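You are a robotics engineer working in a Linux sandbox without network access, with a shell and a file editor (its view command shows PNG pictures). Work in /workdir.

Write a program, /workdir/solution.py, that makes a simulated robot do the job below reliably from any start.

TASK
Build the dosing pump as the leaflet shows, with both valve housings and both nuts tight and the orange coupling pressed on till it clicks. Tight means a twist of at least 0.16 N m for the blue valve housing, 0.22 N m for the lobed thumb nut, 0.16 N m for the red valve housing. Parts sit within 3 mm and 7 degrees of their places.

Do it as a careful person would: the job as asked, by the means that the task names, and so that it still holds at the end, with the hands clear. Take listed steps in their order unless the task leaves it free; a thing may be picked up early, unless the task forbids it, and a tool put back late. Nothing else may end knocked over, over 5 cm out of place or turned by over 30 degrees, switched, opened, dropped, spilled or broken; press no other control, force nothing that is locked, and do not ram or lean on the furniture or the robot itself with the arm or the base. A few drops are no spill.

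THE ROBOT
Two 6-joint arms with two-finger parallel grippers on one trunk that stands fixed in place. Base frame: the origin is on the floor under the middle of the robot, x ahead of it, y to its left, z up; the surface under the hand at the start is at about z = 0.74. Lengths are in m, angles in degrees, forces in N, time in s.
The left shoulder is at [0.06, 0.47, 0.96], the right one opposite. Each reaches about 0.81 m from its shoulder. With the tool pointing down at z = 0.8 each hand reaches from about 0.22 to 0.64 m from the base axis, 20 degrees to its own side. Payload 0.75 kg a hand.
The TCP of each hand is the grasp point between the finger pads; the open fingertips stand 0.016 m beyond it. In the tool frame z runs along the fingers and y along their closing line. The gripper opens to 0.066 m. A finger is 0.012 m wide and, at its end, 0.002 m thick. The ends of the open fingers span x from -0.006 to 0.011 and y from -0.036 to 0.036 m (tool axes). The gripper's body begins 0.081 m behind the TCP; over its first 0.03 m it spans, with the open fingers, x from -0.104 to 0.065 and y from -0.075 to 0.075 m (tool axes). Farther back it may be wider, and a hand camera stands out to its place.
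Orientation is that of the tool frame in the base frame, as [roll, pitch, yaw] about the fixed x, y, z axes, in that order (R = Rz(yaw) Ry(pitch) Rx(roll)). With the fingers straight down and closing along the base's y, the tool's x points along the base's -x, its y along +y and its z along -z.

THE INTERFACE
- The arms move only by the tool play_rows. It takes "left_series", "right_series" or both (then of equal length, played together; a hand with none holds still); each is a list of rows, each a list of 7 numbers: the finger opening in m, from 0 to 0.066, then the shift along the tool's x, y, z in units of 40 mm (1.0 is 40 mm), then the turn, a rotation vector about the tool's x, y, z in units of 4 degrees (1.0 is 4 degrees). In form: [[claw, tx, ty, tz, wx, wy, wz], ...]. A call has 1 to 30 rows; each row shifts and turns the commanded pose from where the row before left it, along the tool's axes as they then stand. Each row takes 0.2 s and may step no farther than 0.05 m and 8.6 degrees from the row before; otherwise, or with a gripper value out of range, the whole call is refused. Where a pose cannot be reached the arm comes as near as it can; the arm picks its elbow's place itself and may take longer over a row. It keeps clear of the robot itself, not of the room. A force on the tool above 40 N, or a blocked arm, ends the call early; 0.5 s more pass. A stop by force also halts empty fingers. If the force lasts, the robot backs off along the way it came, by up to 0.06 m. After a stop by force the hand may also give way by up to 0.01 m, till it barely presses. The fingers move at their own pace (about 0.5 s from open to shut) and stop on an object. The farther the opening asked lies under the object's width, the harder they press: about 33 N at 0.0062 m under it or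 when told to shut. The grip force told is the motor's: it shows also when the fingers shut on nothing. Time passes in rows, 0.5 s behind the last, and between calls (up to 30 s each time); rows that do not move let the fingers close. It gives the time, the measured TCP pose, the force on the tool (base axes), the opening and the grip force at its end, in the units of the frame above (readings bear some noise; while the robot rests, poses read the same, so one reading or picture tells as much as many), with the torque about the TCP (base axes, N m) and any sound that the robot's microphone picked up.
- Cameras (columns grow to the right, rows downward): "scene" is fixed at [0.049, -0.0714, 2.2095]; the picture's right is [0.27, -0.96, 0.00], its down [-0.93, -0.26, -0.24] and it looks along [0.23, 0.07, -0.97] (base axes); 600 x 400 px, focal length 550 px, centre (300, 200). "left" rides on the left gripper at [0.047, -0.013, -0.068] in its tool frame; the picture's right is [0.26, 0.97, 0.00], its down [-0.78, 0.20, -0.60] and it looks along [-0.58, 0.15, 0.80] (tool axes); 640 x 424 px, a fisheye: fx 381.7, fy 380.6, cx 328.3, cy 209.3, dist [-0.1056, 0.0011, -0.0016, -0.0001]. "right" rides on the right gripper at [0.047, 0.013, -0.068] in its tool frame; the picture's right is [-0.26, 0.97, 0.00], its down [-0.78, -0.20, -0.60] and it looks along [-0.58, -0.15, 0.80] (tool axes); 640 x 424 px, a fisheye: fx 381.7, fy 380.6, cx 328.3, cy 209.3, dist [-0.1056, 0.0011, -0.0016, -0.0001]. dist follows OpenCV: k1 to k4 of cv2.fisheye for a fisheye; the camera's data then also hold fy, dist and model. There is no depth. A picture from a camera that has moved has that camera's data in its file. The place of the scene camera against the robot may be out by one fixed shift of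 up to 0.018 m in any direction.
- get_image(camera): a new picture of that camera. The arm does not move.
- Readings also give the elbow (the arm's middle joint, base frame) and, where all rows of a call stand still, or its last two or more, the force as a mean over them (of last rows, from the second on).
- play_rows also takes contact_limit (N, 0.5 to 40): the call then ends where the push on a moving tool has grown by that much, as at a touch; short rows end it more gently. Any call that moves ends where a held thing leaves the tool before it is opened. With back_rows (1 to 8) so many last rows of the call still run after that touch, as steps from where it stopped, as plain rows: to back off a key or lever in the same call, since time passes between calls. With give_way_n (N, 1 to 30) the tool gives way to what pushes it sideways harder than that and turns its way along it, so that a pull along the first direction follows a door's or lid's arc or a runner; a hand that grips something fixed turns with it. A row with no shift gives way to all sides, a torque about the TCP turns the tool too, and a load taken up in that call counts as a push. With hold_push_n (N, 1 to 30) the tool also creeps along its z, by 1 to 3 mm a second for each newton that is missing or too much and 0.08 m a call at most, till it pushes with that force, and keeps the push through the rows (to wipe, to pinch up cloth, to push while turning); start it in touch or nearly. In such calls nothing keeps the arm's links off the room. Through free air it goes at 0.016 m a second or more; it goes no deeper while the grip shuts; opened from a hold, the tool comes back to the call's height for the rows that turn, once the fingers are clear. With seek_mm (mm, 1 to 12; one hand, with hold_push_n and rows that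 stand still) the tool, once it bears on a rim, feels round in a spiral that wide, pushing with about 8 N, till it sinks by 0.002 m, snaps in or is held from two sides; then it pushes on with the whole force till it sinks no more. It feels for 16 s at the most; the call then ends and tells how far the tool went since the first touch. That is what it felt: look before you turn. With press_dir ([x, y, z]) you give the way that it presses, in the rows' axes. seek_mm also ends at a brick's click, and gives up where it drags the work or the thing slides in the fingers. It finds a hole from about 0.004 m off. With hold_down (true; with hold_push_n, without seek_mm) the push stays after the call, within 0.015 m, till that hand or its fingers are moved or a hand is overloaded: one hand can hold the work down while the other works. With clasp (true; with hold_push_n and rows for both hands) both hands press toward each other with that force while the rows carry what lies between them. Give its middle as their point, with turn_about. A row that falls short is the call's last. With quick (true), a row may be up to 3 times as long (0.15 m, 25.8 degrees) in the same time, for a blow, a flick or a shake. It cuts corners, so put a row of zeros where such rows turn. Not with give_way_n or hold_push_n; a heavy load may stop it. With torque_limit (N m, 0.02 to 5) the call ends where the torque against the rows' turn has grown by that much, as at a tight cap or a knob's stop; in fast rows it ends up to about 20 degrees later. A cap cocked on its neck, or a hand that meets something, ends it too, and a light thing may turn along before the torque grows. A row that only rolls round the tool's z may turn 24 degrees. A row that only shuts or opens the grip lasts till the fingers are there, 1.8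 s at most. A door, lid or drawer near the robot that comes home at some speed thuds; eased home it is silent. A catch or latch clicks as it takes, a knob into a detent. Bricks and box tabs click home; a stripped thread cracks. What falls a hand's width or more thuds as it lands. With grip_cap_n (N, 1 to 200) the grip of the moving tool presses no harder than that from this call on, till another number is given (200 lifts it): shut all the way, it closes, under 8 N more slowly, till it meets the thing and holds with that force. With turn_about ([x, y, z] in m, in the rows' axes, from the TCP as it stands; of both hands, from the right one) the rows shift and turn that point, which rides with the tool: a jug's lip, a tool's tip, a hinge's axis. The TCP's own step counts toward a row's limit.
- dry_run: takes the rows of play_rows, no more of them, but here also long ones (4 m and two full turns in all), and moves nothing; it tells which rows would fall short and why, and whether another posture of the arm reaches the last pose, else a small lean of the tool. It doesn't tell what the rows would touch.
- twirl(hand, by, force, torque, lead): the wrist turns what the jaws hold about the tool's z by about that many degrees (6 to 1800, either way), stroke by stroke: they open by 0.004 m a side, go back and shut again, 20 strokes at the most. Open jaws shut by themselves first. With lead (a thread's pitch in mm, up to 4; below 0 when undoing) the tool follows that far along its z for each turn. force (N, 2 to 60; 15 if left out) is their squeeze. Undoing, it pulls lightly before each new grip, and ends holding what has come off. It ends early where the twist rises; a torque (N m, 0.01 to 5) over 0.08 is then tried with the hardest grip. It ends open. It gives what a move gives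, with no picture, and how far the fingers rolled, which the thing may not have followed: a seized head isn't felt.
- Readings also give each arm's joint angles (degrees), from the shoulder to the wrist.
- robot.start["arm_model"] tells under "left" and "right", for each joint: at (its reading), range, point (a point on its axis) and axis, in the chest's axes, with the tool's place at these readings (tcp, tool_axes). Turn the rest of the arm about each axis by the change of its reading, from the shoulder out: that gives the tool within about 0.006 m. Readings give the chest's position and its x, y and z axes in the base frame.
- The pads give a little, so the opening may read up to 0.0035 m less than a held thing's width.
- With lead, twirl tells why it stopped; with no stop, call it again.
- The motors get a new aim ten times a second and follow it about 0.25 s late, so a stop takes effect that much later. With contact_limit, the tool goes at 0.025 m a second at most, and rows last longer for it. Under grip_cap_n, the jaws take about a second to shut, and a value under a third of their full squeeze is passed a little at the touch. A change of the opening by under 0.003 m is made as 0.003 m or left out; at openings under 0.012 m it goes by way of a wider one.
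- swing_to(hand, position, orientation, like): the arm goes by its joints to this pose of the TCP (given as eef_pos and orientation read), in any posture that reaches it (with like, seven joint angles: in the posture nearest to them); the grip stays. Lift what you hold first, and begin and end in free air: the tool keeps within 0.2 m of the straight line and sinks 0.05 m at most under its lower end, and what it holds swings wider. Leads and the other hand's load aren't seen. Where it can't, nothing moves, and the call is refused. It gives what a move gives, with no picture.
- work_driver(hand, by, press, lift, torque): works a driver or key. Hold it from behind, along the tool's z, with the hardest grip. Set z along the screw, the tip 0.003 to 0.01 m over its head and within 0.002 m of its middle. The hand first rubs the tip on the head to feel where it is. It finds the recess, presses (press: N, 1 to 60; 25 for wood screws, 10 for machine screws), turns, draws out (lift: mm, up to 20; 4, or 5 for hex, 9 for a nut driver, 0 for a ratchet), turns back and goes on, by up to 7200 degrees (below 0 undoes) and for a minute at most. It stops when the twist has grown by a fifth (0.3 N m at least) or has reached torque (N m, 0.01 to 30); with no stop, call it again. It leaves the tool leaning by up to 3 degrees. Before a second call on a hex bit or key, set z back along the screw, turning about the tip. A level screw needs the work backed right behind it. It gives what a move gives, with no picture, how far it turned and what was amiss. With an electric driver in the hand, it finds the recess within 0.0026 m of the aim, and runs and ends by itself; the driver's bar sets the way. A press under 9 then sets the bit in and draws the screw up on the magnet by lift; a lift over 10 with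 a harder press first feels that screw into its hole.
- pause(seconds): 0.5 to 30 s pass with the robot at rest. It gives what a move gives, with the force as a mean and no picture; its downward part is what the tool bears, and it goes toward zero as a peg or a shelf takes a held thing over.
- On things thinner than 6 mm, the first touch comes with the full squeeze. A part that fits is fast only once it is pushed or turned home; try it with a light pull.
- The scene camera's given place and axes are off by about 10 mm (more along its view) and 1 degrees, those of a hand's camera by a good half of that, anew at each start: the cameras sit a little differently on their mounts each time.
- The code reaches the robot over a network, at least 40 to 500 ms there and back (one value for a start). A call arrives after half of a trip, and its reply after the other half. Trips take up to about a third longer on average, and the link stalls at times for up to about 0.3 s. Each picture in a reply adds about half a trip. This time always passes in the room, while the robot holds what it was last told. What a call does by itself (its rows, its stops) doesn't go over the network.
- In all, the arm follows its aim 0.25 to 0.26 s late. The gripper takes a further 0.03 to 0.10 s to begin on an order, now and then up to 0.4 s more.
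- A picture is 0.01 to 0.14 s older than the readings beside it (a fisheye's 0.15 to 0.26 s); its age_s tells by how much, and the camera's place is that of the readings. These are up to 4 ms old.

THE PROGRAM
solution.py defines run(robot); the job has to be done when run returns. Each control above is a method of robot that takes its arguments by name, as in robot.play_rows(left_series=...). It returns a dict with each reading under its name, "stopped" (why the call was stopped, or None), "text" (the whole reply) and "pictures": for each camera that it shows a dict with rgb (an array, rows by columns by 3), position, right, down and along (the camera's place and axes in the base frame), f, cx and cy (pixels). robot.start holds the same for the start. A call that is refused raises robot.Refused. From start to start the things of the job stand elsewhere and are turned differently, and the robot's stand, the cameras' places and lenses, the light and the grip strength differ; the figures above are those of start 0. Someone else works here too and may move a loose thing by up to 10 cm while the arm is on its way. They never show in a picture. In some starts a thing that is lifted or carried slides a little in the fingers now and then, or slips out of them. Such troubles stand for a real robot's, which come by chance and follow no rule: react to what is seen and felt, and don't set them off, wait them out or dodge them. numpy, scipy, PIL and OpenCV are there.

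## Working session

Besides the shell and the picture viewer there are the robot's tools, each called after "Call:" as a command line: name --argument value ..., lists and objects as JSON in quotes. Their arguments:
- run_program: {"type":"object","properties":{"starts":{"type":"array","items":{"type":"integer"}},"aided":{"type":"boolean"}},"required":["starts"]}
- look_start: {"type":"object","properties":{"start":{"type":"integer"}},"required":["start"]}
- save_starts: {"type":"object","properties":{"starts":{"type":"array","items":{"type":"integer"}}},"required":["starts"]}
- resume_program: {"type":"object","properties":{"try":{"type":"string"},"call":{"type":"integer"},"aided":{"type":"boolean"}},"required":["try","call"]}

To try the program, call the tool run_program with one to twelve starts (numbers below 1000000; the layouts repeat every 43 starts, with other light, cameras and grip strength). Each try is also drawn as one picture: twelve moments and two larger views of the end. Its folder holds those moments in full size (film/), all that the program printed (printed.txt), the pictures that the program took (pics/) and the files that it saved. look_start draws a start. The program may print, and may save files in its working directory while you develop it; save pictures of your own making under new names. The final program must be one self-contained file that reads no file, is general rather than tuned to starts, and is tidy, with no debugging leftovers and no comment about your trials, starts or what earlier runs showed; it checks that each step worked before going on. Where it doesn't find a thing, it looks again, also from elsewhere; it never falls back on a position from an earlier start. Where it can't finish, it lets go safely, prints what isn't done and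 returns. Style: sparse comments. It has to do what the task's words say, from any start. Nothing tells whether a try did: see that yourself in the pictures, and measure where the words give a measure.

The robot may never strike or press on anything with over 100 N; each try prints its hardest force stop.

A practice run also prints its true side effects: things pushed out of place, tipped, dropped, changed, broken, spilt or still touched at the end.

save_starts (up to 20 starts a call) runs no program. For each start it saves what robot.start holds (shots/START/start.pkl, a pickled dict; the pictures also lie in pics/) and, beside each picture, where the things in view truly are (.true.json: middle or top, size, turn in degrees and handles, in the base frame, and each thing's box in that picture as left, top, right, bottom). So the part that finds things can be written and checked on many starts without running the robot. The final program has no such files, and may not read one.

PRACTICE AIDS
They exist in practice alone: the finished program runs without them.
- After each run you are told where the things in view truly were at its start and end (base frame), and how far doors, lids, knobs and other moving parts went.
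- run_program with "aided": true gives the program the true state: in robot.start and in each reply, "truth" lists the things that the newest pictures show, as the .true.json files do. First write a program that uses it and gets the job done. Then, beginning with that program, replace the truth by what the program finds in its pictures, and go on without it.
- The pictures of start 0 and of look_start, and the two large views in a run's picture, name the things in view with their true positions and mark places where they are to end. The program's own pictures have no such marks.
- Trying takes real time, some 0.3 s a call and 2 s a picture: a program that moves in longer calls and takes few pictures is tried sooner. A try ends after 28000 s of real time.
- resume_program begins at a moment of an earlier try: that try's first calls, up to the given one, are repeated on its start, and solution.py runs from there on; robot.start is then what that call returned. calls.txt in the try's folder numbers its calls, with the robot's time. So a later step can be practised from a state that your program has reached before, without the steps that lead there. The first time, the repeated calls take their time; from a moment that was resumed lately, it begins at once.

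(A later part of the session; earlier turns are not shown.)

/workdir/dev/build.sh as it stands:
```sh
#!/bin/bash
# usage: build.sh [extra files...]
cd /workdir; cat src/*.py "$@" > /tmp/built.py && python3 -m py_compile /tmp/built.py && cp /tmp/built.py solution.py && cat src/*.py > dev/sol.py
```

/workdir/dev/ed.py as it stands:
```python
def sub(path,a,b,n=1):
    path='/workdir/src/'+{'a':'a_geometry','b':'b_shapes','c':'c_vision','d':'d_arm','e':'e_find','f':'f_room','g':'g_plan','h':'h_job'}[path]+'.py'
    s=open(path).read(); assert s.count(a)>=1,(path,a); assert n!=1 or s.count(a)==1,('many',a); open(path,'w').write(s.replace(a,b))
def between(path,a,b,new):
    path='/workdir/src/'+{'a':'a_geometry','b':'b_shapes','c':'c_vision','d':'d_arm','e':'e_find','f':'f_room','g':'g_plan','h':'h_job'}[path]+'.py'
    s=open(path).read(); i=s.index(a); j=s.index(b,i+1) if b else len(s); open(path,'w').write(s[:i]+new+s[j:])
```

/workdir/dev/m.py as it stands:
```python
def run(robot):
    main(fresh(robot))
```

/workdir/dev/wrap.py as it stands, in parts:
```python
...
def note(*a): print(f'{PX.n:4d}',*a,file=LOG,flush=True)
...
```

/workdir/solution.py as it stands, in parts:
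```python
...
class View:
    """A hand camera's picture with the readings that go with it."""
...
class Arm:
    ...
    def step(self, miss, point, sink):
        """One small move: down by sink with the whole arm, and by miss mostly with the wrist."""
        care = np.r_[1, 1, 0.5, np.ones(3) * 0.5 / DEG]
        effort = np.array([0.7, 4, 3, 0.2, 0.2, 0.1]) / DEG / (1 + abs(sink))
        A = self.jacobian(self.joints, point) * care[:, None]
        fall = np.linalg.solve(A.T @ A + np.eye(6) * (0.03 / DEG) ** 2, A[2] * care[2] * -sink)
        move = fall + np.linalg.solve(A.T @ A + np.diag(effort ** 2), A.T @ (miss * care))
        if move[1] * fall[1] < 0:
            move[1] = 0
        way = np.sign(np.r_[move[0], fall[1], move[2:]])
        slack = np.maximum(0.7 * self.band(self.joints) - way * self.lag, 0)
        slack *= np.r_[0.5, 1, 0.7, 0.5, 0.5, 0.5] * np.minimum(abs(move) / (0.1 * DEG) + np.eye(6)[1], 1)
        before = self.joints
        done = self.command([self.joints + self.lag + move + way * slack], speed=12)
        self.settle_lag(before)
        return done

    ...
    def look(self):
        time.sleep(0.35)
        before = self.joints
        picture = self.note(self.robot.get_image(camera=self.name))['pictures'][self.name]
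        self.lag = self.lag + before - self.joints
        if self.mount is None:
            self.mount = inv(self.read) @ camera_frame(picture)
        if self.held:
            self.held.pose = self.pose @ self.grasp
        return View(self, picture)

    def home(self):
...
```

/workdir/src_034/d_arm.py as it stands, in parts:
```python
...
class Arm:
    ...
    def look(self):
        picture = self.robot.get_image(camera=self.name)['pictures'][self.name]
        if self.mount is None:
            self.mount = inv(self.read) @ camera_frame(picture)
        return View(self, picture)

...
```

Call:
run_program --starts '[0,7,8,10,11,13,14,15,16,17,18,19]' --aided true

```text
start 0: the program crashed; ended at 15 s after 8 calls; force stops 0; side effects: none; picture: runs/035_start0/film.png
truly, at the start (base frame, m): valve seat middle [0.314, -0.034, 0.75], turned -112.0 degrees; ball cage middle [0.251, -0.158, 0.751], turned 132.0 degrees; brass spacer middle [0.586, -0.173, 0.745], turned 118.0 degrees; valve seat middle [0.463, 0.46, 0.75], turned 104.0 degrees; valve ball middle [0.328, -0.109, 0.748], turned 100.0 degrees; ball cage middle [0.594, 0.192, 0.751], turned -46.0 degrees; brass spacer middle [0.267, -0.231, 0.745], turned -31.0 degrees; barrel seal middle [0.598, 0.082, 0.744], turned -136.0 degrees; pump barrel middle [0.355, 0.393, 0.777], turned -92.0 degrees; pump piston middle [0.57, -0.07, 0.805], turned 78.0 degrees; rod gland middle [0.466, -0.273, 0.757], turned 128.0 degrees; pump yoke middle [0.287, -0.443, 0.745], turned 44.0 degrees; stroke sleeve middle [0.399, -0.301, 0.751], turned 3.0 degrees; blue valve housing middle [0.427, 0.316, 0.765], turned 36.0 degrees; lobed thumb nut middle [0.438, -0.411, 0.752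], turned 111.0 degrees; red valve housing middle [0.463, 0.238, 0.761], turned 49.0 degrees
truly, at the end (base frame, m): valve seat middle [0.314, -0.034, 0.75], turned -112.0 degrees; ball cage middle [0.251, -0.158, 0.751], turned 132.0 degrees; brass spacer middle [0.586, -0.173, 0.745], turned 118.0 degrees; valve seat middle [0.463, 0.46, 0.75], turned 104.0 degrees; valve ball middle [0.328, -0.109, 0.748], turned 100.0 degrees; ball cage middle [0.594, 0.192, 0.751], turned -46.0 degrees; brass spacer middle [0.267, -0.231, 0.745], turned -31.0 degrees; barrel seal middle [0.598, 0.082, 0.744], turned -136.0 degrees; pump barrel middle [0.355, 0.393, 0.777], turned -92.0 degrees; pump piston middle [0.57, -0.07, 0.805], turned 78.0 degrees; rod gland middle [0.466, -0.273, 0.757], turned 128.0 degrees; pump yoke middle [0.287, -0.443, 0.745], turned 44.0 degrees; stroke sleeve middle [0.399, -0.301, 0.751], turned 3.0 degrees; blue valve housing middle [0.427, 0.316, 0.765], turned 36.0 degrees; lobed thumb nut middle [0.438, -0.411, 0.752], turned 111.0 degrees; red valve housing middle [0.463, 0.238, 0.761], turned 49.0 degrees
Traceback (most recent call last):
  File "solution.py", line 2151, in run
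    main(fresh(robot))
    ~~~~^^^^^^^^^^^^^^
  File "solution.py", line 2078, in main
    job.survey()
    ~~~~~~~~~~^^
  File "solution.py", line 1489, in survey
    views.append(arm.look())
                 ~~~~~~~~^^
  File "solution.py", line 814, in look
    picture = self.note(self.robot.get_image(camera=self.name))['pictures'][self.name]
              ~~~~~~~~~^^^^^^^^^^^^^^^^^^^^^^^^^^^^^^^^^^^^^^^^
  File "solution.py", line 555, in note
    axes = Rotation.from_euler('xyz', reply[self.name + '_orientation'], degrees=True).as_matrix()
                                      ~~~~~^^^^^^^^^^^^^^^^^^^^^^^^^^^^
KeyError: 'left_orientation'

start 7: the program crashed; ended at 12 s after 8 calls; force stops 0; side effects: none; picture: runs/035_start7/film.png
truly, at the start (base frame, m): valve seat middle [0.314, 0.424, 0.75], turned -123.0 degrees; valve ball middle [0.492, 0.406, 0.748], turned -3.0 degrees; ball cage middle [0.295, 0.006, 0.751], turned -88.0 degrees; brass spacer middle [0.518, -0.362, 0.745], turned -75.0 degrees; valve seat middle [0.395, 0.033, 0.75], turned -69.0 degrees; valve ball middle [0.57, -0.007, 0.748], turned 75.0 degrees; ball cage middle [0.381, 0.167, 0.751], turned 108.0 degrees; brass spacer middle [0.432, -0.177, 0.745], turned 156.0 degrees; barrel seal middle [0.635, 0.118, 0.744], turned -74.0 degrees; pump barrel middle [0.437, 0.397, 0.777], turned -22.0 degrees; pump piston middle [0.402, -0.04, 0.805], turned -163.0 degrees; rod gland middle [0.568, -0.485, 0.757], turned -155.0 degrees; pump yoke middle [0.324, -0.285, 0.745], turned -112.0 degrees; stroke sleeve middle [0.518, -0.25, 0.751], turned 80.0 degrees; blue valve housing middle [0.587, 0.413, 0.765], turned 101.0 degrees; lobed thumb nut middle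 [0.362, -0.161, 0.752], turned 48.0 degrees
truly, at the end (base frame, m): valve seat middle [0.314, 0.424, 0.75], turned -123.0 degrees; valve ball middle [0.492, 0.406, 0.748], turned -3.0 degrees; ball cage middle [0.295, 0.006, 0.751], turned -88.0 degrees; brass spacer middle [0.518, -0.362, 0.745], turned -75.0 degrees; valve seat middle [0.395, 0.033, 0.75], turned -69.0 degrees; valve ball middle [0.57, -0.007, 0.748], turned 75.0 degrees; ball cage middle [0.381, 0.167, 0.751], turned 108.0 degrees; brass spacer middle [0.432, -0.177, 0.745], turned 156.0 degrees; barrel seal middle [0.635, 0.118, 0.744], turned -74.0 degrees; pump barrel middle [0.437, 0.397, 0.777], turned -22.0 degrees; pump piston middle [0.402, -0.04, 0.805], turned -163.0 degrees; rod gland middle [0.568, -0.485, 0.757], turned -155.0 degrees; pump yoke middle [0.324, -0.285, 0.745], turned -112.0 degrees; stroke sleeve middle [0.518, -0.25, 0.751], turned 80.0 degrees; blue valve housing middle [0.587, 0.413, 0.765], turned 101.0 degrees; lobed thumb nut middle [0.362, -0.161, 0.752], turned 48.0 degrees
Traceback (most recent call last):
  File "solution.py", line 2151, in run
    main(fresh(robot))
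    ~~~~^^^^^^^^^^^^^^
  File "solution.py", line 2078, in main
    job.survey()
    ~~~~~~~~~~^^
  File "solution.py", line 1489, in survey
    views.append(arm.look())
                 ~~~~~~~~^^
  File "solution.py", line 814, in look
    picture = self.note(self.robot.get_image(camera=self.name))['pictures'][self.name]
              ~~~~~~~~~^^^^^^^^^^^^^^^^^^^^^^^^^^^^^^^^^^^^^^^^
  File "solution.py", line 555, in note
    axes = Rotation.from_euler('xyz', reply[self.name + '_orientation'], degrees=True).as_matrix()
                                      ~~~~~^^^^^^^^^^^^^^^^^^^^^^^^^^^^
KeyError: 'left_orientation'

start 8: the program crashed; ended at 10 s after 8 calls; force stops 0; side effects: none; picture: runs/035_start8/film.png
truly, at the start (base frame, m): valve seat middle [0.346, 0.186, 0.75], turned 133.0 degrees; valve ball middle [0.419, 0.109, 0.748], turned 97.0 degrees; ball cage middle [0.709, 0.269, 0.751], turned -106.0 degrees; brass spacer middle [0.443, -0.422, 0.745], turned 43.0 degrees; valve seat middle [0.633, 0.378, 0.75], turned 2.0 degrees; valve ball middle [0.49, 0.371, 0.748], turned 58.0 degrees; ball cage middle [0.404, 0.361, 0.751], turned 39.0 degrees; brass spacer middle [0.543, 0.097, 0.745], turned 83.0 degrees; barrel seal middle [0.522, 0.205, 0.744], turned 165.0 degrees; pump barrel middle [0.491, 0.477, 0.777], turned 176.0 degrees; pump piston middle [0.423, -0.517, 0.805], turned 88.0 degrees; rod gland middle [0.527, -0.431, 0.757], turned -129.0 degrees; pump yoke middle [0.388, -0.215, 0.745], turned -45.0 degrees; stroke sleeve middle [0.313, -0.454, 0.751], turned -139.0 degrees; blue valve housing middle [0.308, 0.284, 0.765], turned -139.0 degrees; lobed thumb nut middle [0.589, -0.352, 0.752], turned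 -72.0 degrees
truly, at the end (base frame, m): valve seat middle [0.346, 0.186, 0.75], turned 133.0 degrees; valve ball middle [0.419, 0.109, 0.748], turned 97.0 degrees; ball cage middle [0.709, 0.269, 0.751], turned -106.0 degrees; brass spacer middle [0.443, -0.422, 0.745], turned 43.0 degrees; valve seat middle [0.633, 0.378, 0.75], turned 2.0 degrees; valve ball middle [0.49, 0.371, 0.748], turned 58.0 degrees; ball cage middle [0.404, 0.361, 0.751], turned 39.0 degrees; brass spacer middle [0.543, 0.097, 0.745], turned 83.0 degrees; barrel seal middle [0.522, 0.205, 0.744], turned 165.0 degrees; pump barrel middle [0.491, 0.477, 0.777], turned 176.0 degrees; pump piston middle [0.423, -0.517, 0.805], turned 88.0 degrees; rod gland middle [0.527, -0.431, 0.757], turned -129.0 degrees; pump yoke middle [0.388, -0.215, 0.745], turned -45.0 degrees; stroke sleeve middle [0.313, -0.454, 0.751], turned -139.0 degrees; blue valve housing middle [0.308, 0.284, 0.765], turned -139.0 degrees; lobed thumb nut middle [0.589, -0.352, 0.752], turned -72.0 degrees
Traceback (most recent call last):
  File "solution.py", line 2151, in run
    main(fresh(robot))
    ~~~~^^^^^^^^^^^^^^
  File "solution.py", line 2078, in main
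    job.survey()
    ~~~~~~~~~~^^
  File "solution.py", line 1489, in survey
    views.append(arm.look())
                 ~~~~~~~~^^
  File "solution.py", line 814, in look
    picture = self.note(self.robot.get_image(camera=self.name))['pictures'][self.name]
              ~~~~~~~~~^^^^^^^^^^^^^^^^^^^^^^^^^^^^^^^^^^^^^^^^
  File "solution.py", line 555, in note
    axes = Rotation.from_euler('xyz', reply[self.name + '_orientation'], degrees=True).as_matrix()
                                      ~~~~~^^^^^^^^^^^^^^^^^^^^^^^^^^^^
KeyError: 'left_orientation'

start 10: the program crashed; ended at 12 s after 8 calls; force stops 0; side effects: none; picture: runs/035_start10/film.png
truly, at the start (base frame, m): valve seat middle [0.459, 0.249, 0.75], turned 143.0 degrees; valve ball middle [0.389, -0.094, 0.748], turned -108.0 degrees; ball cage middle [0.298, -0.107, 0.751], turned 40.0 degrees; brass spacer middle [0.583, -0.389, 0.745], turned 60.0 degrees; valve seat middle [0.579, -0.214, 0.75], turned 144.0 degrees; valve ball middle [0.344, -0.149, 0.748], turned -159.0 degrees; ball cage middle [0.691, 0.115, 0.751], turned -32.0 degrees; brass spacer middle [0.565, -0.604, 0.745], turned 106.0 degrees; barrel seal middle [0.446, 0.34, 0.744], turned -167.0 degrees; pump barrel middle [0.554, 0.172, 0.777], turned 150.0 degrees; pump piston middle [0.361, -0.206, 0.805], turned 150.0 degrees; rod gland middle [0.64, -0.451, 0.757], turned -57.0 degrees; pump yoke middle [0.448, -0.468, 0.745], turned 96.0 degrees; stroke sleeve middle [0.567, 0.018, 0.751], turned -171.0 degrees; blue valve housing middle [0.364, 0.213, 0.765], turned -74.0 degrees; lobed thumb nut middle [0.526, -0.273, 0.752], turned -117.0 degrees
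truly, at the end (base frame, m): valve seat middle [0.459, 0.249, 0.75], turned 143.0 degrees; valve ball middle [0.389, -0.094, 0.748], turned -108.0 degrees; ball cage middle [0.298, -0.107, 0.751], turned 40.0 degrees; brass spacer middle [0.583, -0.389, 0.745], turned 60.0 degrees; valve seat middle [0.579, -0.214, 0.75], turned 144.0 degrees; valve ball middle [0.344, -0.149, 0.748], turned -159.0 degrees; ball cage middle [0.691, 0.115, 0.751], turned -32.0 degrees; brass spacer middle [0.565, -0.604, 0.745], turned 106.0 degrees; barrel seal middle [0.446, 0.34, 0.744], turned -167.0 degrees; pump barrel middle [0.554, 0.172, 0.777], turned 150.0 degrees; pump piston middle [0.361, -0.206, 0.805], turned 150.0 degrees; rod gland middle [0.64, -0.451, 0.757], turned -57.0 degrees; pump yoke middle [0.448, -0.468, 0.745], turned 96.0 degrees; stroke sleeve middle [0.567, 0.018, 0.751], turned -171.0 degrees; blue valve housing middle [0.364, 0.213, 0.765], turned -74.0 degrees; lobed thumb nut middle [0.526, -0.273, 0.752], turned -117.0 degrees
Traceback (most recent call last):
  File "solution.py", line 2151, in run
    main(fresh(robot))
    ~~~~^^^^^^^^^^^^^^
  File "solution.py", line 2078, in main
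    job.survey()
    ~~~~~~~~~~^^
  File "solution.py", line 1489, in survey
    views.append(arm.look())
                 ~~~~~~~~^^
  File "solution.py", line 814, in look
    picture = self.note(self.robot.get_image(camera=self.name))['pictures'][self.name]
              ~~~~~~~~~^^^^^^^^^^^^^^^^^^^^^^^^^^^^^^^^^^^^^^^^
  File "solution.py", line 555, in note
    axes = Rotation.from_euler('xyz', reply[self.name + '_orientation'], degrees=True).as_matrix()
                                      ~~~~~^^^^^^^^^^^^^^^^^^^^^^^^^^^^
KeyError: 'left_orientation'

start 11: the program crashed; ended at 12 s after 8 calls; force stops 0; side effects: none; picture: runs/035_start11/film.png
truly, at the start (base frame, m): valve seat middle [0.339, 0.026, 0.75], turned 86.0 degrees; valve ball middle [0.439, 0.392, 0.748], turned -36.0 degrees; ball cage middle [0.492, 0.318, 0.751], turned -147.0 degrees; brass spacer middle [0.507, -0.022, 0.745], turned -55.0 degrees; valve seat middle [0.282, 0.136, 0.75], turned -147.0 degrees; valve ball middle [0.444, 0.228, 0.748], turned -156.0 degrees; ball cage middle [0.31, 0.233, 0.751], turned -62.0 degrees; brass spacer middle [0.537, 0.127, 0.745], turned 47.0 degrees; barrel seal middle [0.549, 0.542, 0.744], turned 107.0 degrees; pump barrel middle [0.342, 0.1, 0.777], turned -169.0 degrees; pump piston middle [0.531, -0.239, 0.805], turned 103.0 degrees; rod gland middle [0.281, -0.027, 0.757], turned 25.0 degrees; pump yoke middle [0.326, -0.254, 0.745], turned -171.0 degrees; stroke sleeve middle [0.335, -0.14, 0.751], turned 31.0 degrees; blue valve housing middle [0.52, 0.418, 0.765], turned 97.0 degrees; lobed thumb nut middle [0.347, -0.364, 0.752], turned -31.0 degrees
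truly, at the end (base frame, m): valve seat middle [0.339, 0.026, 0.75], turned 86.0 degrees; valve ball middle [0.439, 0.392, 0.748], turned -36.0 degrees; ball cage middle [0.492, 0.318, 0.751], turned -147.0 degrees; brass spacer middle [0.507, -0.022, 0.745], turned -55.0 degrees; valve seat middle [0.282, 0.136, 0.75], turned -147.0 degrees; valve ball middle [0.444, 0.228, 0.748], turned -156.0 degrees; ball cage middle [0.31, 0.233, 0.751], turned -62.0 degrees; brass spacer middle [0.537, 0.127, 0.745], turned 47.0 degrees; barrel seal middle [0.549, 0.542, 0.744], turned 107.0 degrees; pump barrel middle [0.342, 0.1, 0.777], turned -169.0 degrees; pump piston middle [0.531, -0.239, 0.805], turned 103.0 degrees; rod gland middle [0.281, -0.027, 0.757], turned 25.0 degrees; pump yoke middle [0.326, -0.254, 0.745], turned -171.0 degrees; stroke sleeve middle [0.335, -0.14, 0.751], turned 31.0 degrees; blue valve housing middle [0.52, 0.418, 0.765], turned 97.0 degrees; lobed thumb nut middle [0.347, -0.364, 0.752], turned -31.0 degrees
Traceback (most recent call last):
  File "solution.py", line 2151, in run
    main(fresh(robot))
    ~~~~^^^^^^^^^^^^^^
  File "solution.py", line 2078, in main
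    job.survey()
    ~~~~~~~~~~^^
  File "solution.py", line 1489, in survey
    views.append(arm.look())
                 ~~~~~~~~^^
  File "solution.py", line 814, in look
    picture = self.note(self.robot.get_image(camera=self.name))['pictures'][self.name]
              ~~~~~~~~~^^^^^^^^^^^^^^^^^^^^^^^^^^^^^^^^^^^^^^^^
  File "solution.py", line 555, in note
    axes = Rotation.from_euler('xyz', reply[self.name + '_orientation'], degrees=True).as_matrix()
                                      ~~~~~^^^^^^^^^^^^^^^^^^^^^^^^^^^^
KeyError: 'left_orientation'

start 13: the program crashed; ended at 12 s after 8 calls; force stops 0; side effects: none; picture: runs/035_start13/film.png
truly, at the start (base frame, m): valve seat middle [0.465, 0.427, 0.75], turned -167.0 degrees; valve ball middle [0.386, 0.394, 0.748], turned 34.0 degrees; ball cage middle [0.252, 0.079, 0.751], turned 9.0 degrees; brass spacer middle [0.42, -0.28, 0.745], turned -16.0 degrees; valve seat middle [0.515, -0.124, 0.75], turned 116.0 degrees; valve ball middle [0.327, 0.16, 0.748], turned 39.0 degrees; ball cage middle [0.402, 0.303, 0.751], turned 122.0 degrees; brass spacer middle [0.348, 0.07, 0.745], turned -129.0 degrees; barrel seal middle [0.556, 0.304, 0.744], turned 94.0 degrees; pump barrel middle [0.576, 0.24, 0.777], turned 10.0 degrees; pump piston middle [0.524, -0.372, 0.805], turned 109.0 degrees; rod gland middle [0.329, -0.082, 0.757], turned -118.0 degrees; pump yoke middle [0.302, -0.188, 0.745], turned -159.0 degrees; stroke sleeve middle [0.43, -0.365, 0.751], turned 64.0 degrees; blue valve housing middle [0.305, 0.285, 0.765], turned 10.0 degrees; lobed thumb nut middle [0.556, -0.228, 0.752], turned -43.0 degrees
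truly, at the end (base frame, m): valve seat middle [0.465, 0.427, 0.75], turned -167.0 degrees; valve ball middle [0.386, 0.394, 0.748], turned 34.0 degrees; ball cage middle [0.252, 0.079, 0.751], turned 9.0 degrees; brass spacer middle [0.42, -0.28, 0.745], turned -16.0 degrees; valve seat middle [0.515, -0.124, 0.75], turned 116.0 degrees; valve ball middle [0.327, 0.16, 0.748], turned 39.0 degrees; ball cage middle [0.402, 0.303, 0.751], turned 122.0 degrees; brass spacer middle [0.348, 0.07, 0.745], turned -129.0 degrees; barrel seal middle [0.556, 0.304, 0.744], turned 94.0 degrees; pump barrel middle [0.576, 0.24, 0.777], turned 10.0 degrees; pump piston middle [0.524, -0.372, 0.805], turned 109.0 degrees; rod gland middle [0.329, -0.082, 0.757], turned -118.0 degrees; pump yoke middle [0.302, -0.188, 0.745], turned -159.0 degrees; stroke sleeve middle [0.43, -0.365, 0.751], turned 64.0 degrees; blue valve housing middle [0.305, 0.285, 0.765], turned 10.0 degrees; lobed thumb nut middle [0.556, -0.228, 0.752], turned -43.0 degrees
Traceback (most recent call last):
  File "solution.py", line 2151, in run
    main(fresh(robot))
    ~~~~^^^^^^^^^^^^^^
  File "solution.py", line 2078, in main
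    job.survey()
    ~~~~~~~~~~^^
  File "solution.py", line 1489, in survey
    views.append(arm.look())
                 ~~~~~~~~^^
  File "solution.py", line 814, in look
    picture = self.note(self.robot.get_image(camera=self.name))['pictures'][self.name]
              ~~~~~~~~~^^^^^^^^^^^^^^^^^^^^^^^^^^^^^^^^^^^^^^^^
  File "solution.py", line 555, in note
    axes = Rotation.from_euler('xyz', reply[self.name + '_orientation'], degrees=True).as_matrix()
                                      ~~~~~^^^^^^^^^^^^^^^^^^^^^^^^^^^^
KeyError: 'left_orientation'

start 14: the program crashed; ended at 14 s after 8 calls; force stops 0; side effects: none; picture: runs/035_start14/film.png
truly, at the start (base frame, m): valve seat middle [0.368, 0.028, 0.75], turned -32.0 degrees; valve ball middle [0.605, -0.017, 0.748], turned 136.0 degrees; ball cage middle [0.302, -0.086, 0.751], turned 35.0 degrees; brass spacer middle [0.544, -0.151, 0.745], turned -35.0 degrees; valve seat middle [0.523, 0.333, 0.75], turned 45.0 degrees; valve ball middle [0.359, 0.155, 0.748], turned -83.0 degrees; ball cage middle [0.575, 0.085, 0.751], turned 159.0 degrees; brass spacer middle [0.701, -0.298, 0.745], turned -31.0 degrees; barrel seal middle [0.361, 0.226, 0.744], turned -122.0 degrees; pump barrel middle [0.458, 0.295, 0.777], turned 139.0 degrees; pump piston middle [0.493, -0.304, 0.805], turned -35.0 degrees; rod gland middle [0.416, -0.493, 0.757], turned -57.0 degrees; pump yoke middle [0.379, -0.294, 0.745], turned -112.0 degrees; stroke sleeve middle [0.492, -0.367, 0.751], turned -47.0 degrees; blue valve housing middle [0.646, 0.165, 0.765], turned -101.0 degrees; lobed thumb nut middle [0.409, -0.165, 0.752], turned -79.0 degrees
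truly, at the end (base frame, m): valve seat middle [0.368, 0.028, 0.75], turned -32.0 degrees; valve ball middle [0.605, -0.017, 0.748], turned 136.0 degrees; ball cage middle [0.302, -0.086, 0.751], turned 35.0 degrees; brass spacer middle [0.544, -0.151, 0.745], turned -35.0 degrees; valve seat middle [0.523, 0.333, 0.75], turned 45.0 degrees; valve ball middle [0.359, 0.155, 0.748], turned -83.0 degrees; ball cage middle [0.575, 0.085, 0.751], turned 159.0 degrees; brass spacer middle [0.701, -0.298, 0.745], turned -31.0 degrees; barrel seal middle [0.361, 0.226, 0.744], turned -122.0 degrees; pump barrel middle [0.458, 0.295, 0.777], turned 139.0 degrees; pump piston middle [0.493, -0.304, 0.805], turned -35.0 degrees; rod gland middle [0.416, -0.493, 0.757], turned -57.0 degrees; pump yoke middle [0.379, -0.294, 0.745], turned -112.0 degrees; stroke sleeve middle [0.492, -0.367, 0.751], turned -47.0 degrees; blue valve housing middle [0.646, 0.165, 0.765], turned -101.0 degrees; lobed thumb nut middle [0.409, -0.165, 0.752], turned -79.0 degrees
Traceback (most recent call last):
  File "solution.py", line 2151, in run
    main(fresh(robot))
    ~~~~^^^^^^^^^^^^^^
  File "solution.py", line 2078, in main
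    job.survey()
    ~~~~~~~~~~^^
  File "solution.py", line 1489, in survey
    views.append(arm.look())
                 ~~~~~~~~^^
  File "solution.py", line 814, in look
    picture = self.note(self.robot.get_image(camera=self.name))['pictures'][self.name]
              ~~~~~~~~~^^^^^^^^^^^^^^^^^^^^^^^^^^^^^^^^^^^^^^^^
  File "solution.py", line 555, in note
    axes = Rotation.from_euler('xyz', reply[self.name + '_orientation'], degrees=True).as_matrix()
                                      ~~~~~^^^^^^^^^^^^^^^^^^^^^^^^^^^^
KeyError: 'left_orientation'

start 15: the program crashed; ended at 15 s after 8 calls; force stops 0; side effects: none; picture: runs/035_start15/film.png
truly, at the start (base frame, m): valve seat middle [0.275, 0.245, 0.75], turned 142.0 degrees; valve ball middle [0.453, 0.128, 0.748], turned 17.0 degrees; ball cage middle [0.356, 0.274, 0.751], turned -175.0 degrees; brass spacer middle [0.318, -0.478, 0.745], turned 150.0 degrees; valve seat middle [0.6, 0.034, 0.75], turned -102.0 degrees; valve ball middle [0.483, -0.2, 0.748], turned -90.0 degrees; ball cage middle [0.345, 0.335, 0.751], turned -158.0 degrees; brass spacer middle [0.412, -0.251, 0.745], turned 5.0 degrees; barrel seal middle [0.556, 0.179, 0.744], turned -131.0 degrees; pump barrel middle [0.61, 0.364, 0.777], turned -93.0 degrees; pump piston middle [0.324, -0.317, 0.805], turned -179.0 degrees; rod gland middle [0.576, -0.383, 0.757], turned 75.0 degrees; pump yoke middle [0.272, -0.199, 0.745], turned -105.0 degrees; stroke sleeve middle [0.348, -0.396, 0.751], turned -123.0 degrees; blue valve housing middle [0.328, 0.08, 0.765], turned -94.0 degrees; lobed thumb nut middle [0.311, -0.081, 0.752], turned -96.0 degrees
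truly, at the end (base frame, m): valve seat middle [0.275, 0.245, 0.75], turned 142.0 degrees; valve ball middle [0.453, 0.128, 0.748], turned 17.0 degrees; ball cage middle [0.356, 0.274, 0.751], turned -175.0 degrees; brass spacer middle [0.318, -0.478, 0.745], turned 150.0 degrees; valve seat middle [0.6, 0.034, 0.75], turned -102.0 degrees; valve ball middle [0.483, -0.2, 0.748], turned -90.0 degrees; ball cage middle [0.345, 0.335, 0.751], turned -158.0 degrees; brass spacer middle [0.412, -0.251, 0.745], turned 5.0 degrees; barrel seal middle [0.556, 0.179, 0.744], turned -131.0 degrees; pump barrel middle [0.61, 0.364, 0.777], turned -93.0 degrees; pump piston middle [0.324, -0.317, 0.805], turned -179.0 degrees; rod gland middle [0.576, -0.383, 0.757], turned 75.0 degrees; pump yoke middle [0.272, -0.199, 0.745], turned -105.0 degrees; stroke sleeve middle [0.348, -0.396, 0.751], turned -123.0 degrees; blue valve housing middle [0.328, 0.08, 0.765], turned -94.0 degrees; lobed thumb nut middle [0.311, -0.081, 0.752], turned -96.0 degrees
Traceback (most recent call last):
  File "solution.py", line 2151, in run
    main(fresh(robot))
    ~~~~^^^^^^^^^^^^^^
  File "solution.py", line 2078, in main
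    job.survey()
    ~~~~~~~~~~^^
  File "solution.py", line 1489, in survey
    views.append(arm.look())
                 ~~~~~~~~^^
  File "solution.py", line 814, in look
    picture = self.note(self.robot.get_image(camera=self.name))['pictures'][self.name]
              ~~~~~~~~~^^^^^^^^^^^^^^^^^^^^^^^^^^^^^^^^^^^^^^^^
  File "solution.py", line 555, in note
    axes = Rotation.from_euler('xyz', reply[self.name + '_orientation'], degrees=True).as_matrix()
                                      ~~~~~^^^^^^^^^^^^^^^^^^^^^^^^^^^^
KeyError: 'left_orientation'

start 16: the program crashed; ended at 13 s after 8 calls; force stops 0; side effects: none; picture: runs/035_start16/film.png
truly, at the start (base frame, m): valve seat middle [0.247, 0.068, 0.75], turned -54.0 degrees; valve ball middle [0.311, -0.039, 0.748], turned 22.0 degrees; ball cage middle [0.312, -0.152, 0.751], turned 72.0 degrees; brass spacer middle [0.244, -0.074, 0.745], turned -143.0 degrees; valve seat middle [0.605, 0.208, 0.75], turned 64.0 degrees; valve ball middle [0.304, 0.285, 0.748], turned 139.0 degrees; ball cage middle [0.518, 0.149, 0.751], turned 104.0 degrees; brass spacer middle [0.476, -0.396, 0.745], turned -101.0 degrees; barrel seal middle [0.519, -0.009, 0.744], turned -32.0 degrees; pump barrel middle [0.487, 0.28, 0.777], turned 106.0 degrees; pump piston middle [0.27, -0.626, 0.805], turned 124.0 degrees; rod gland middle [0.412, -0.356, 0.757], turned -138.0 degrees; pump yoke middle [0.328, -0.371, 0.745], turned 93.0 degrees; stroke sleeve middle [0.253, -0.202, 0.751], turned 149.0 degrees; blue valve housing middle [0.303, 0.195, 0.765], turned 163.0 degrees; lobed thumb nut middle [0.606, -0.144, 0.752], turned -75.0 degrees
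truly, at the end (base frame, m): valve seat middle [0.247, 0.068, 0.75], turned -54.0 degrees; ball cage middle [0.312, -0.152, 0.751], turned 72.0 degrees; brass spacer middle [0.244, -0.074, 0.745], turned -143.0 degrees; valve seat middle [0.605, 0.208, 0.75], turned 64.0 degrees; valve ball middle [0.304, 0.285, 0.748], turned 139.0 degrees; ball cage middle [0.518, 0.149, 0.751], turned 104.0 degrees; brass spacer middle [0.476, -0.396, 0.745], turned -101.0 degrees; barrel seal middle [0.519, -0.009, 0.744], turned -32.0 degrees; pump barrel middle [0.487, 0.28, 0.777], turned 106.0 degrees; pump piston middle [0.27, -0.626, 0.805], turned 124.0 degrees; rod gland middle [0.412, -0.356, 0.757], turned -138.0 degrees; pump yoke middle [0.328, -0.371, 0.745], turned 93.0 degrees; stroke sleeve middle [0.253, -0.202, 0.751], turned 149.0 degrees; blue valve housing middle [0.303, 0.195, 0.765], turned 163.0 degrees; lobed thumb nut middle [0.606, -0.144, 0.752], turned -75.0 degrees; red valve housing middle [0.575, 0.084, 0.761], turned -82.0 degrees
Traceback (most recent call last):
  File "solution.py", line 2151, in run
    main(fresh(robot))
    ~~~~^^^^^^^^^^^^^^
  File "solution.py", line 2078, in main
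    job.survey()
    ~~~~~~~~~~^^
  File "solution.py", line 1489, in survey
    views.append(arm.look())
                 ~~~~~~~~^^
  File "solution.py", line 814, in look
    picture = self.note(self.robot.get_image(camera=self.name))['pictures'][self.name]
              ~~~~~~~~~^^^^^^^^^^^^^^^^^^^^^^^^^^^^^^^^^^^^^^^^
  File "solution.py", line 555, in note
    axes = Rotation.from_euler('xyz', reply[self.name + '_orientation'], degrees=True).as_matrix()
                                      ~~~~~^^^^^^^^^^^^^^^^^^^^^^^^^^^^
KeyError: 'left_orientation'

start 17: the program crashed; ended at 10 s after 8 calls; force stops 0; side effects: none; picture: runs/035_start17/film.png
truly, at the start (base frame, m): valve seat middle [0.315, 0.214, 0.75], turned -32.0 degrees; ball cage middle [0.543, 0.399, 0.751], turned -11.0 degrees; brass spacer middle [0.451, -0.367, 0.745], turned 148.0 degrees; valve seat middle [0.379, 0.554, 0.75], turned -122.0 degrees; valve ball middle [0.385, 0.489, 0.748], turned 111.0 degrees; ball cage middle [0.618, 0.408, 0.751], turned 52.0 degrees; brass spacer middle [0.397, -0.055, 0.745], turned -155.0 degrees; barrel seal middle [0.382, 0.124, 0.744], turned 51.0 degrees; pump barrel middle [0.629, 0.238, 0.777], turned -1.0 degrees; pump piston middle [0.426, -0.311, 0.805], turned 55.0 degrees; rod gland middle [0.61, 0.052, 0.757], turned -116.0 degrees; pump yoke middle [0.526, -0.223, 0.745], turned -138.0 degrees; stroke sleeve middle [0.353, -0.224, 0.751], turned 85.0 degrees; blue valve housing middle [0.342, 0.271, 0.765], turned -101.0 degrees; lobed thumb nut middle [0.652, -0.209, 0.752], turned -82.0 degrees; red valve housing middle [0.515, 0.583, 0.761], turned -126.0 degrees
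truly, at the end (base frame, m): valve seat middle [0.315, 0.214, 0.75], turned -32.0 degrees; ball cage middle [0.543, 0.399, 0.751], turned -11.0 degrees; brass spacer middle [0.451, -0.367, 0.745], turned 148.0 degrees; valve seat middle [0.379, 0.554, 0.75], turned -122.0 degrees; valve ball middle [0.385, 0.489, 0.748], turned 111.0 degrees; ball cage middle [0.618, 0.408, 0.751], turned 52.0 degrees; brass spacer middle [0.397, -0.055, 0.745], turned -155.0 degrees; barrel seal middle [0.382, 0.124, 0.744], turned 51.0 degrees; pump barrel middle [0.629, 0.238, 0.777], turned -1.0 degrees; pump piston middle [0.426, -0.311, 0.805], turned 55.0 degrees; rod gland middle [0.61, 0.052, 0.757], turned -116.0 degrees; pump yoke middle [0.526, -0.223, 0.745], turned -138.0 degrees; stroke sleeve middle [0.353, -0.224, 0.751], turned 85.0 degrees; blue valve housing middle [0.342, 0.271, 0.765], turned -101.0 degrees; lobed thumb nut middle [0.652, -0.209, 0.752], turned -82.0 degrees; red valve housing middle [0.515, 0.583, 0.761], turned -126.0 degrees
Traceback (most recent call last):
  File "solution.py", line 2151, in run
    main(fresh(robot))
    ~~~~^^^^^^^^^^^^^^
  File "solution.py", line 2078, in main
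    job.survey()
    ~~~~~~~~~~^^
  File "solution.py", line 1489, in survey
    views.append(arm.look())
                 ~~~~~~~~^^
  File "solution.py", line 814, in look
    picture = self.note(self.robot.get_image(camera=self.name))['pictures'][self.name]
              ~~~~~~~~~^^^^^^^^^^^^^^^^^^^^^^^^^^^^^^^^^^^^^^^^
  File "solution.py", line 555, in note
    axes = Rotation.from_euler('xyz', reply[self.name + '_orientation'], degrees=True).as_matrix()
                                      ~~~~~^^^^^^^^^^^^^^^^^^^^^^^^^^^^
KeyError: 'left_orientation'

start 18: the program crashed; ended at 12 s after 8 calls; force stops 0; side effects: none; picture: runs/035_start18/film.png
truly, at the start (base frame, m): valve seat middle [0.427, 0.419, 0.75], turned -13.0 degrees; valve ball middle [0.361, 0.081, 0.748], turned -82.0 degrees; ball cage middle [0.244, -0.03, 0.751], turned -41.0 degrees; brass spacer middle [0.437, -0.254, 0.745], turned 90.0 degrees; valve seat middle [0.532, 0.085, 0.75], turned -87.0 degrees; valve ball middle [0.305, 0.265, 0.748], turned -104.0 degrees; ball cage middle [0.514, 0.222, 0.751], turned 117.0 degrees; brass spacer middle [0.591, -0.218, 0.745], turned -29.0 degrees; barrel seal middle [0.365, 0.394, 0.744], turned -37.0 degrees; pump barrel middle [0.27, 0.351, 0.777], turned 42.0 degrees; pump piston middle [0.257, 0.158, 0.805], turned 147.0 degrees; rod gland middle [0.602, 0.057, 0.757], turned -63.0 degrees; pump yoke middle [0.338, -0.461, 0.745], turned 17.0 degrees; stroke sleeve middle [0.511, 0.139, 0.751], turned -65.0 degrees; blue valve housing middle [0.578, 0.304, 0.765], turned -150.0 degrees; lobed thumb nut middle [0.292, 0.045, 0.752], turned 160.0 degrees
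truly, at the end (base frame, m): valve seat middle [0.427, 0.419, 0.75], turned -13.0 degrees; valve ball middle [0.361, 0.081, 0.748], turned -82.0 degrees; ball cage middle [0.244, -0.03, 0.751], turned -41.0 degrees; brass spacer middle [0.437, -0.254, 0.745], turned 90.0 degrees; valve seat middle [0.532, 0.085, 0.75], turned -87.0 degrees; valve ball middle [0.305, 0.265, 0.748], turned -104.0 degrees; ball cage middle [0.514, 0.222, 0.751], turned 117.0 degrees; brass spacer middle [0.591, -0.218, 0.745], turned -29.0 degrees; barrel seal middle [0.365, 0.394, 0.744], turned -37.0 degrees; pump barrel middle [0.27, 0.351, 0.777], turned 42.0 degrees; pump piston middle [0.257, 0.158, 0.805], turned 147.0 degrees; rod gland middle [0.602, 0.057, 0.757], turned -63.0 degrees; pump yoke middle [0.338, -0.461, 0.745], turned 17.0 degrees; stroke sleeve middle [0.511, 0.139, 0.751], turned -65.0 degrees; blue valve housing middle [0.578, 0.304, 0.765], turned -150.0 degrees; lobed thumb nut middle [0.292, 0.045, 0.752], turned 160.0 degrees
Traceback (most recent call last):
  File "solution.py", line 2151, in run
    main(fresh(robot))
    ~~~~^^^^^^^^^^^^^^
  File "solution.py", line 2078, in main
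    job.survey()
    ~~~~~~~~~~^^
  File "solution.py", line 1489, in survey
    views.append(arm.look())
                 ~~~~~~~~^^
  File "solution.py", line 814, in look
    picture = self.note(self.robot.get_image(camera=self.name))['pictures'][self.name]
              ~~~~~~~~~^^^^^^^^^^^^^^^^^^^^^^^^^^^^^^^^^^^^^^^^
  File "solution.py", line 555, in note
    axes = Rotation.from_euler('xyz', reply[self.name + '_orientation'], degrees=True).as_matrix()
                                      ~~~~~^^^^^^^^^^^^^^^^^^^^^^^^^^^^
KeyError: 'left_orientation'

start 19: the program crashed; ended at 15 s after 8 calls; force stops 0; side effects: none; picture: runs/035_start19/film.png
truly, at the start (base frame, m): valve seat middle [0.376, 0.374, 0.75], turned 39.0 degrees; valve ball middle [0.447, -0.008, 0.748], turned -56.0 degrees; ball cage middle [0.467, 0.262, 0.751], turned 88.0 degrees; brass spacer middle [0.547, -0.249, 0.745], turned -95.0 degrees; valve seat middle [0.46, 0.195, 0.75], turned 41.0 degrees; valve ball middle [0.555, 0.09, 0.748], turned -118.0 degrees; ball cage middle [0.355, 0.319, 0.751], turned 117.0 degrees; brass spacer middle [0.385, -0.506, 0.745], turned -78.0 degrees; barrel seal middle [0.595, 0.347, 0.744], turned -129.0 degrees; pump barrel middle [0.247, 0.07, 0.777], turned -99.0 degrees; pump piston middle [0.458, 0.056, 0.805], turned 52.0 degrees; rod gland middle [0.287, -0.038, 0.757], turned 23.0 degrees; pump yoke middle [0.394, -0.284, 0.745], turned 165.0 degrees; stroke sleeve middle [0.207, -0.11, 0.751], turned -33.0 degrees; blue valve housing middle [0.219, 0.368, 0.765], turned 10.0 degrees; lobed thumb nut middle [0.28, -0.302, 0.752], turned 88.0 degrees
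truly, at the end (base frame, m): valve seat middle [0.376, 0.374, 0.75], turned 39.0 degrees; valve ball middle [0.447, -0.008, 0.748], turned -56.0 degrees; ball cage middle [0.467, 0.262, 0.751], turned 88.0 degrees; brass spacer middle [0.547, -0.249, 0.745], turned -95.0 degrees; valve seat middle [0.46, 0.195, 0.75], turned 41.0 degrees; valve ball middle [0.555, 0.09, 0.748], turned -118.0 degrees; ball cage middle [0.355, 0.319, 0.751], turned 117.0 degrees; brass spacer middle [0.385, -0.506, 0.745], turned -78.0 degrees; barrel seal middle [0.595, 0.347, 0.744], turned -129.0 degrees; pump barrel middle [0.247, 0.07, 0.777], turned -99.0 degrees; pump piston middle [0.458, 0.056, 0.805], turned 52.0 degrees; rod gland middle [0.287, -0.038, 0.757], turned 23.0 degrees; pump yoke middle [0.394, -0.284, 0.745], turned 165.0 degrees; stroke sleeve middle [0.207, -0.11, 0.751], turned -33.0 degrees; blue valve housing middle [0.219, 0.368, 0.765], turned 10.0 degrees; lobed thumb nut middle [0.28, -0.302, 0.752], turned 88.0 degrees
Traceback (most recent call last):
  File "solution.py", line 2151, in run
    main(fresh(robot))
    ~~~~^^^^^^^^^^^^^^
  File "solution.py", line 2078, in main
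    job.survey()
    ~~~~~~~~~~^^
  File "solution.py", line 1489, in survey
    views.append(arm.look())
                 ~~~~~~~~^^
  File "solution.py", line 814, in look
    picture = self.note(self.robot.get_image(camera=self.name))['pictures'][self.name]
              ~~~~~~~~~^^^^^^^^^^^^^^^^^^^^^^^^^^^^^^^^^^^^^^^^
  File "solution.py", line 555, in note
    axes = Rotation.from_euler('xyz', reply[self.name + '_orientation'], degrees=True).as_matrix()
                                      ~~~~~^^^^^^^^^^^^^^^^^^^^^^^^^^^^
KeyError: 'left_orientation'
```

```bash
cd /workdir/dev && cat > e_tmp.py <<'EOF'
from ed import *
sub('d',"""        before = self.joints
        picture = self.note(self.robot.get_image(camera=self.name))['pictures'][self.name]
        self.lag = self.lag + before - self.joints
""","""        picture = self.robot.get_image(camera=self.name)['pictures'][self.name]
""")
sub('d',"""        if self.held:
            self.held.pose = self.pose @ self.grasp
        return View(self, picture)
""","""        view = View(self, picture)
        if self.held:
            self.held.pose = view.tool @ self.grasp
        return view
""")
EOF
python3 e_tmp.py; cd /workdir; echo $(( $(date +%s)+420 )) > dev/deadline; dev/build.sh dev/wrap.py dev/m.py; python3 -m pyflakes solution.py 2>&1 | head
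```

```text
python3.13: No module named pyflakes
```

Call:
run_program --starts '[7]' --aided true

```text
start 7: the program ran to its end; ended at 110 s after 48 calls; force stops 0; side effects: none; picture: runs/036_start7/film.png
truly, at the start (base frame, m): valve seat middle [0.314, 0.424, 0.75], turned -123.0 degrees; valve ball middle [0.492, 0.406, 0.748], turned -3.0 degrees; ball cage middle [0.295, 0.006, 0.751], turned -88.0 degrees; brass spacer middle [0.518, -0.362, 0.745], turned -75.0 degrees; valve seat middle [0.395, 0.033, 0.75], turned -69.0 degrees; valve ball middle [0.57, -0.007, 0.748], turned 75.0 degrees; ball cage middle [0.381, 0.167, 0.751], turned 108.0 degrees; brass spacer middle [0.432, -0.177, 0.745], turned 156.0 degrees; barrel seal middle [0.635, 0.118, 0.744], turned -74.0 degrees; pump barrel middle [0.437, 0.397, 0.777], turned -22.0 degrees; pump piston middle [0.402, -0.04, 0.805], turned -163.0 degrees; rod gland middle [0.568, -0.485, 0.757], turned -155.0 degrees; pump yoke middle [0.324, -0.285, 0.745], turned -112.0 degrees; stroke sleeve middle [0.518, -0.25, 0.751], turned 80.0 degrees; blue valve housing middle [0.587, 0.413, 0.765], turned 101.0 degrees; lobed thumb nut middle [0.362, -0.161, 0.752], turned 48.0 degrees
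truly, at the end (base frame, m): valve seat middle [0.314, 0.424, 0.75], turned -123.0 degrees; valve ball middle [0.492, 0.406, 0.748], turned -3.0 degrees; ball cage middle [0.295, 0.006, 0.751], turned -88.0 degrees; brass spacer middle [0.518, -0.362, 0.745], turned -75.0 degrees; valve seat middle [0.395, 0.033, 0.75], turned -69.0 degrees; valve ball middle [0.57, -0.007, 0.748], turned 75.0 degrees; ball cage middle [0.381, 0.167, 0.751], turned 108.0 degrees; brass spacer middle [0.432, -0.177, 0.745], turned 156.0 degrees; barrel seal middle [0.635, 0.118, 0.744], turned -74.0 degrees; pump barrel middle [0.437, 0.397, 0.777], turned -22.0 degrees; pump piston middle [0.402, -0.04, 0.805], turned -163.0 degrees; rod gland middle [0.568, -0.485, 0.757], turned -155.0 degrees; pump yoke middle [0.324, -0.285, 0.745], turned -112.0 degrees; stroke sleeve middle [0.518, -0.25, 0.751], turned 80.0 degrees; blue valve housing middle [0.587, 0.413, 0.765], turned 101.0 degrees; lobed thumb nut middle [0.362, -0.161, 0.752], turned 48.0 degrees
Stopped: the base cannot be gripped. Not done: seat, ball, cage, blue housing, red housing, seal, barrel, piston, gland, yoke, spacer, nut, sleeve, coupling
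```

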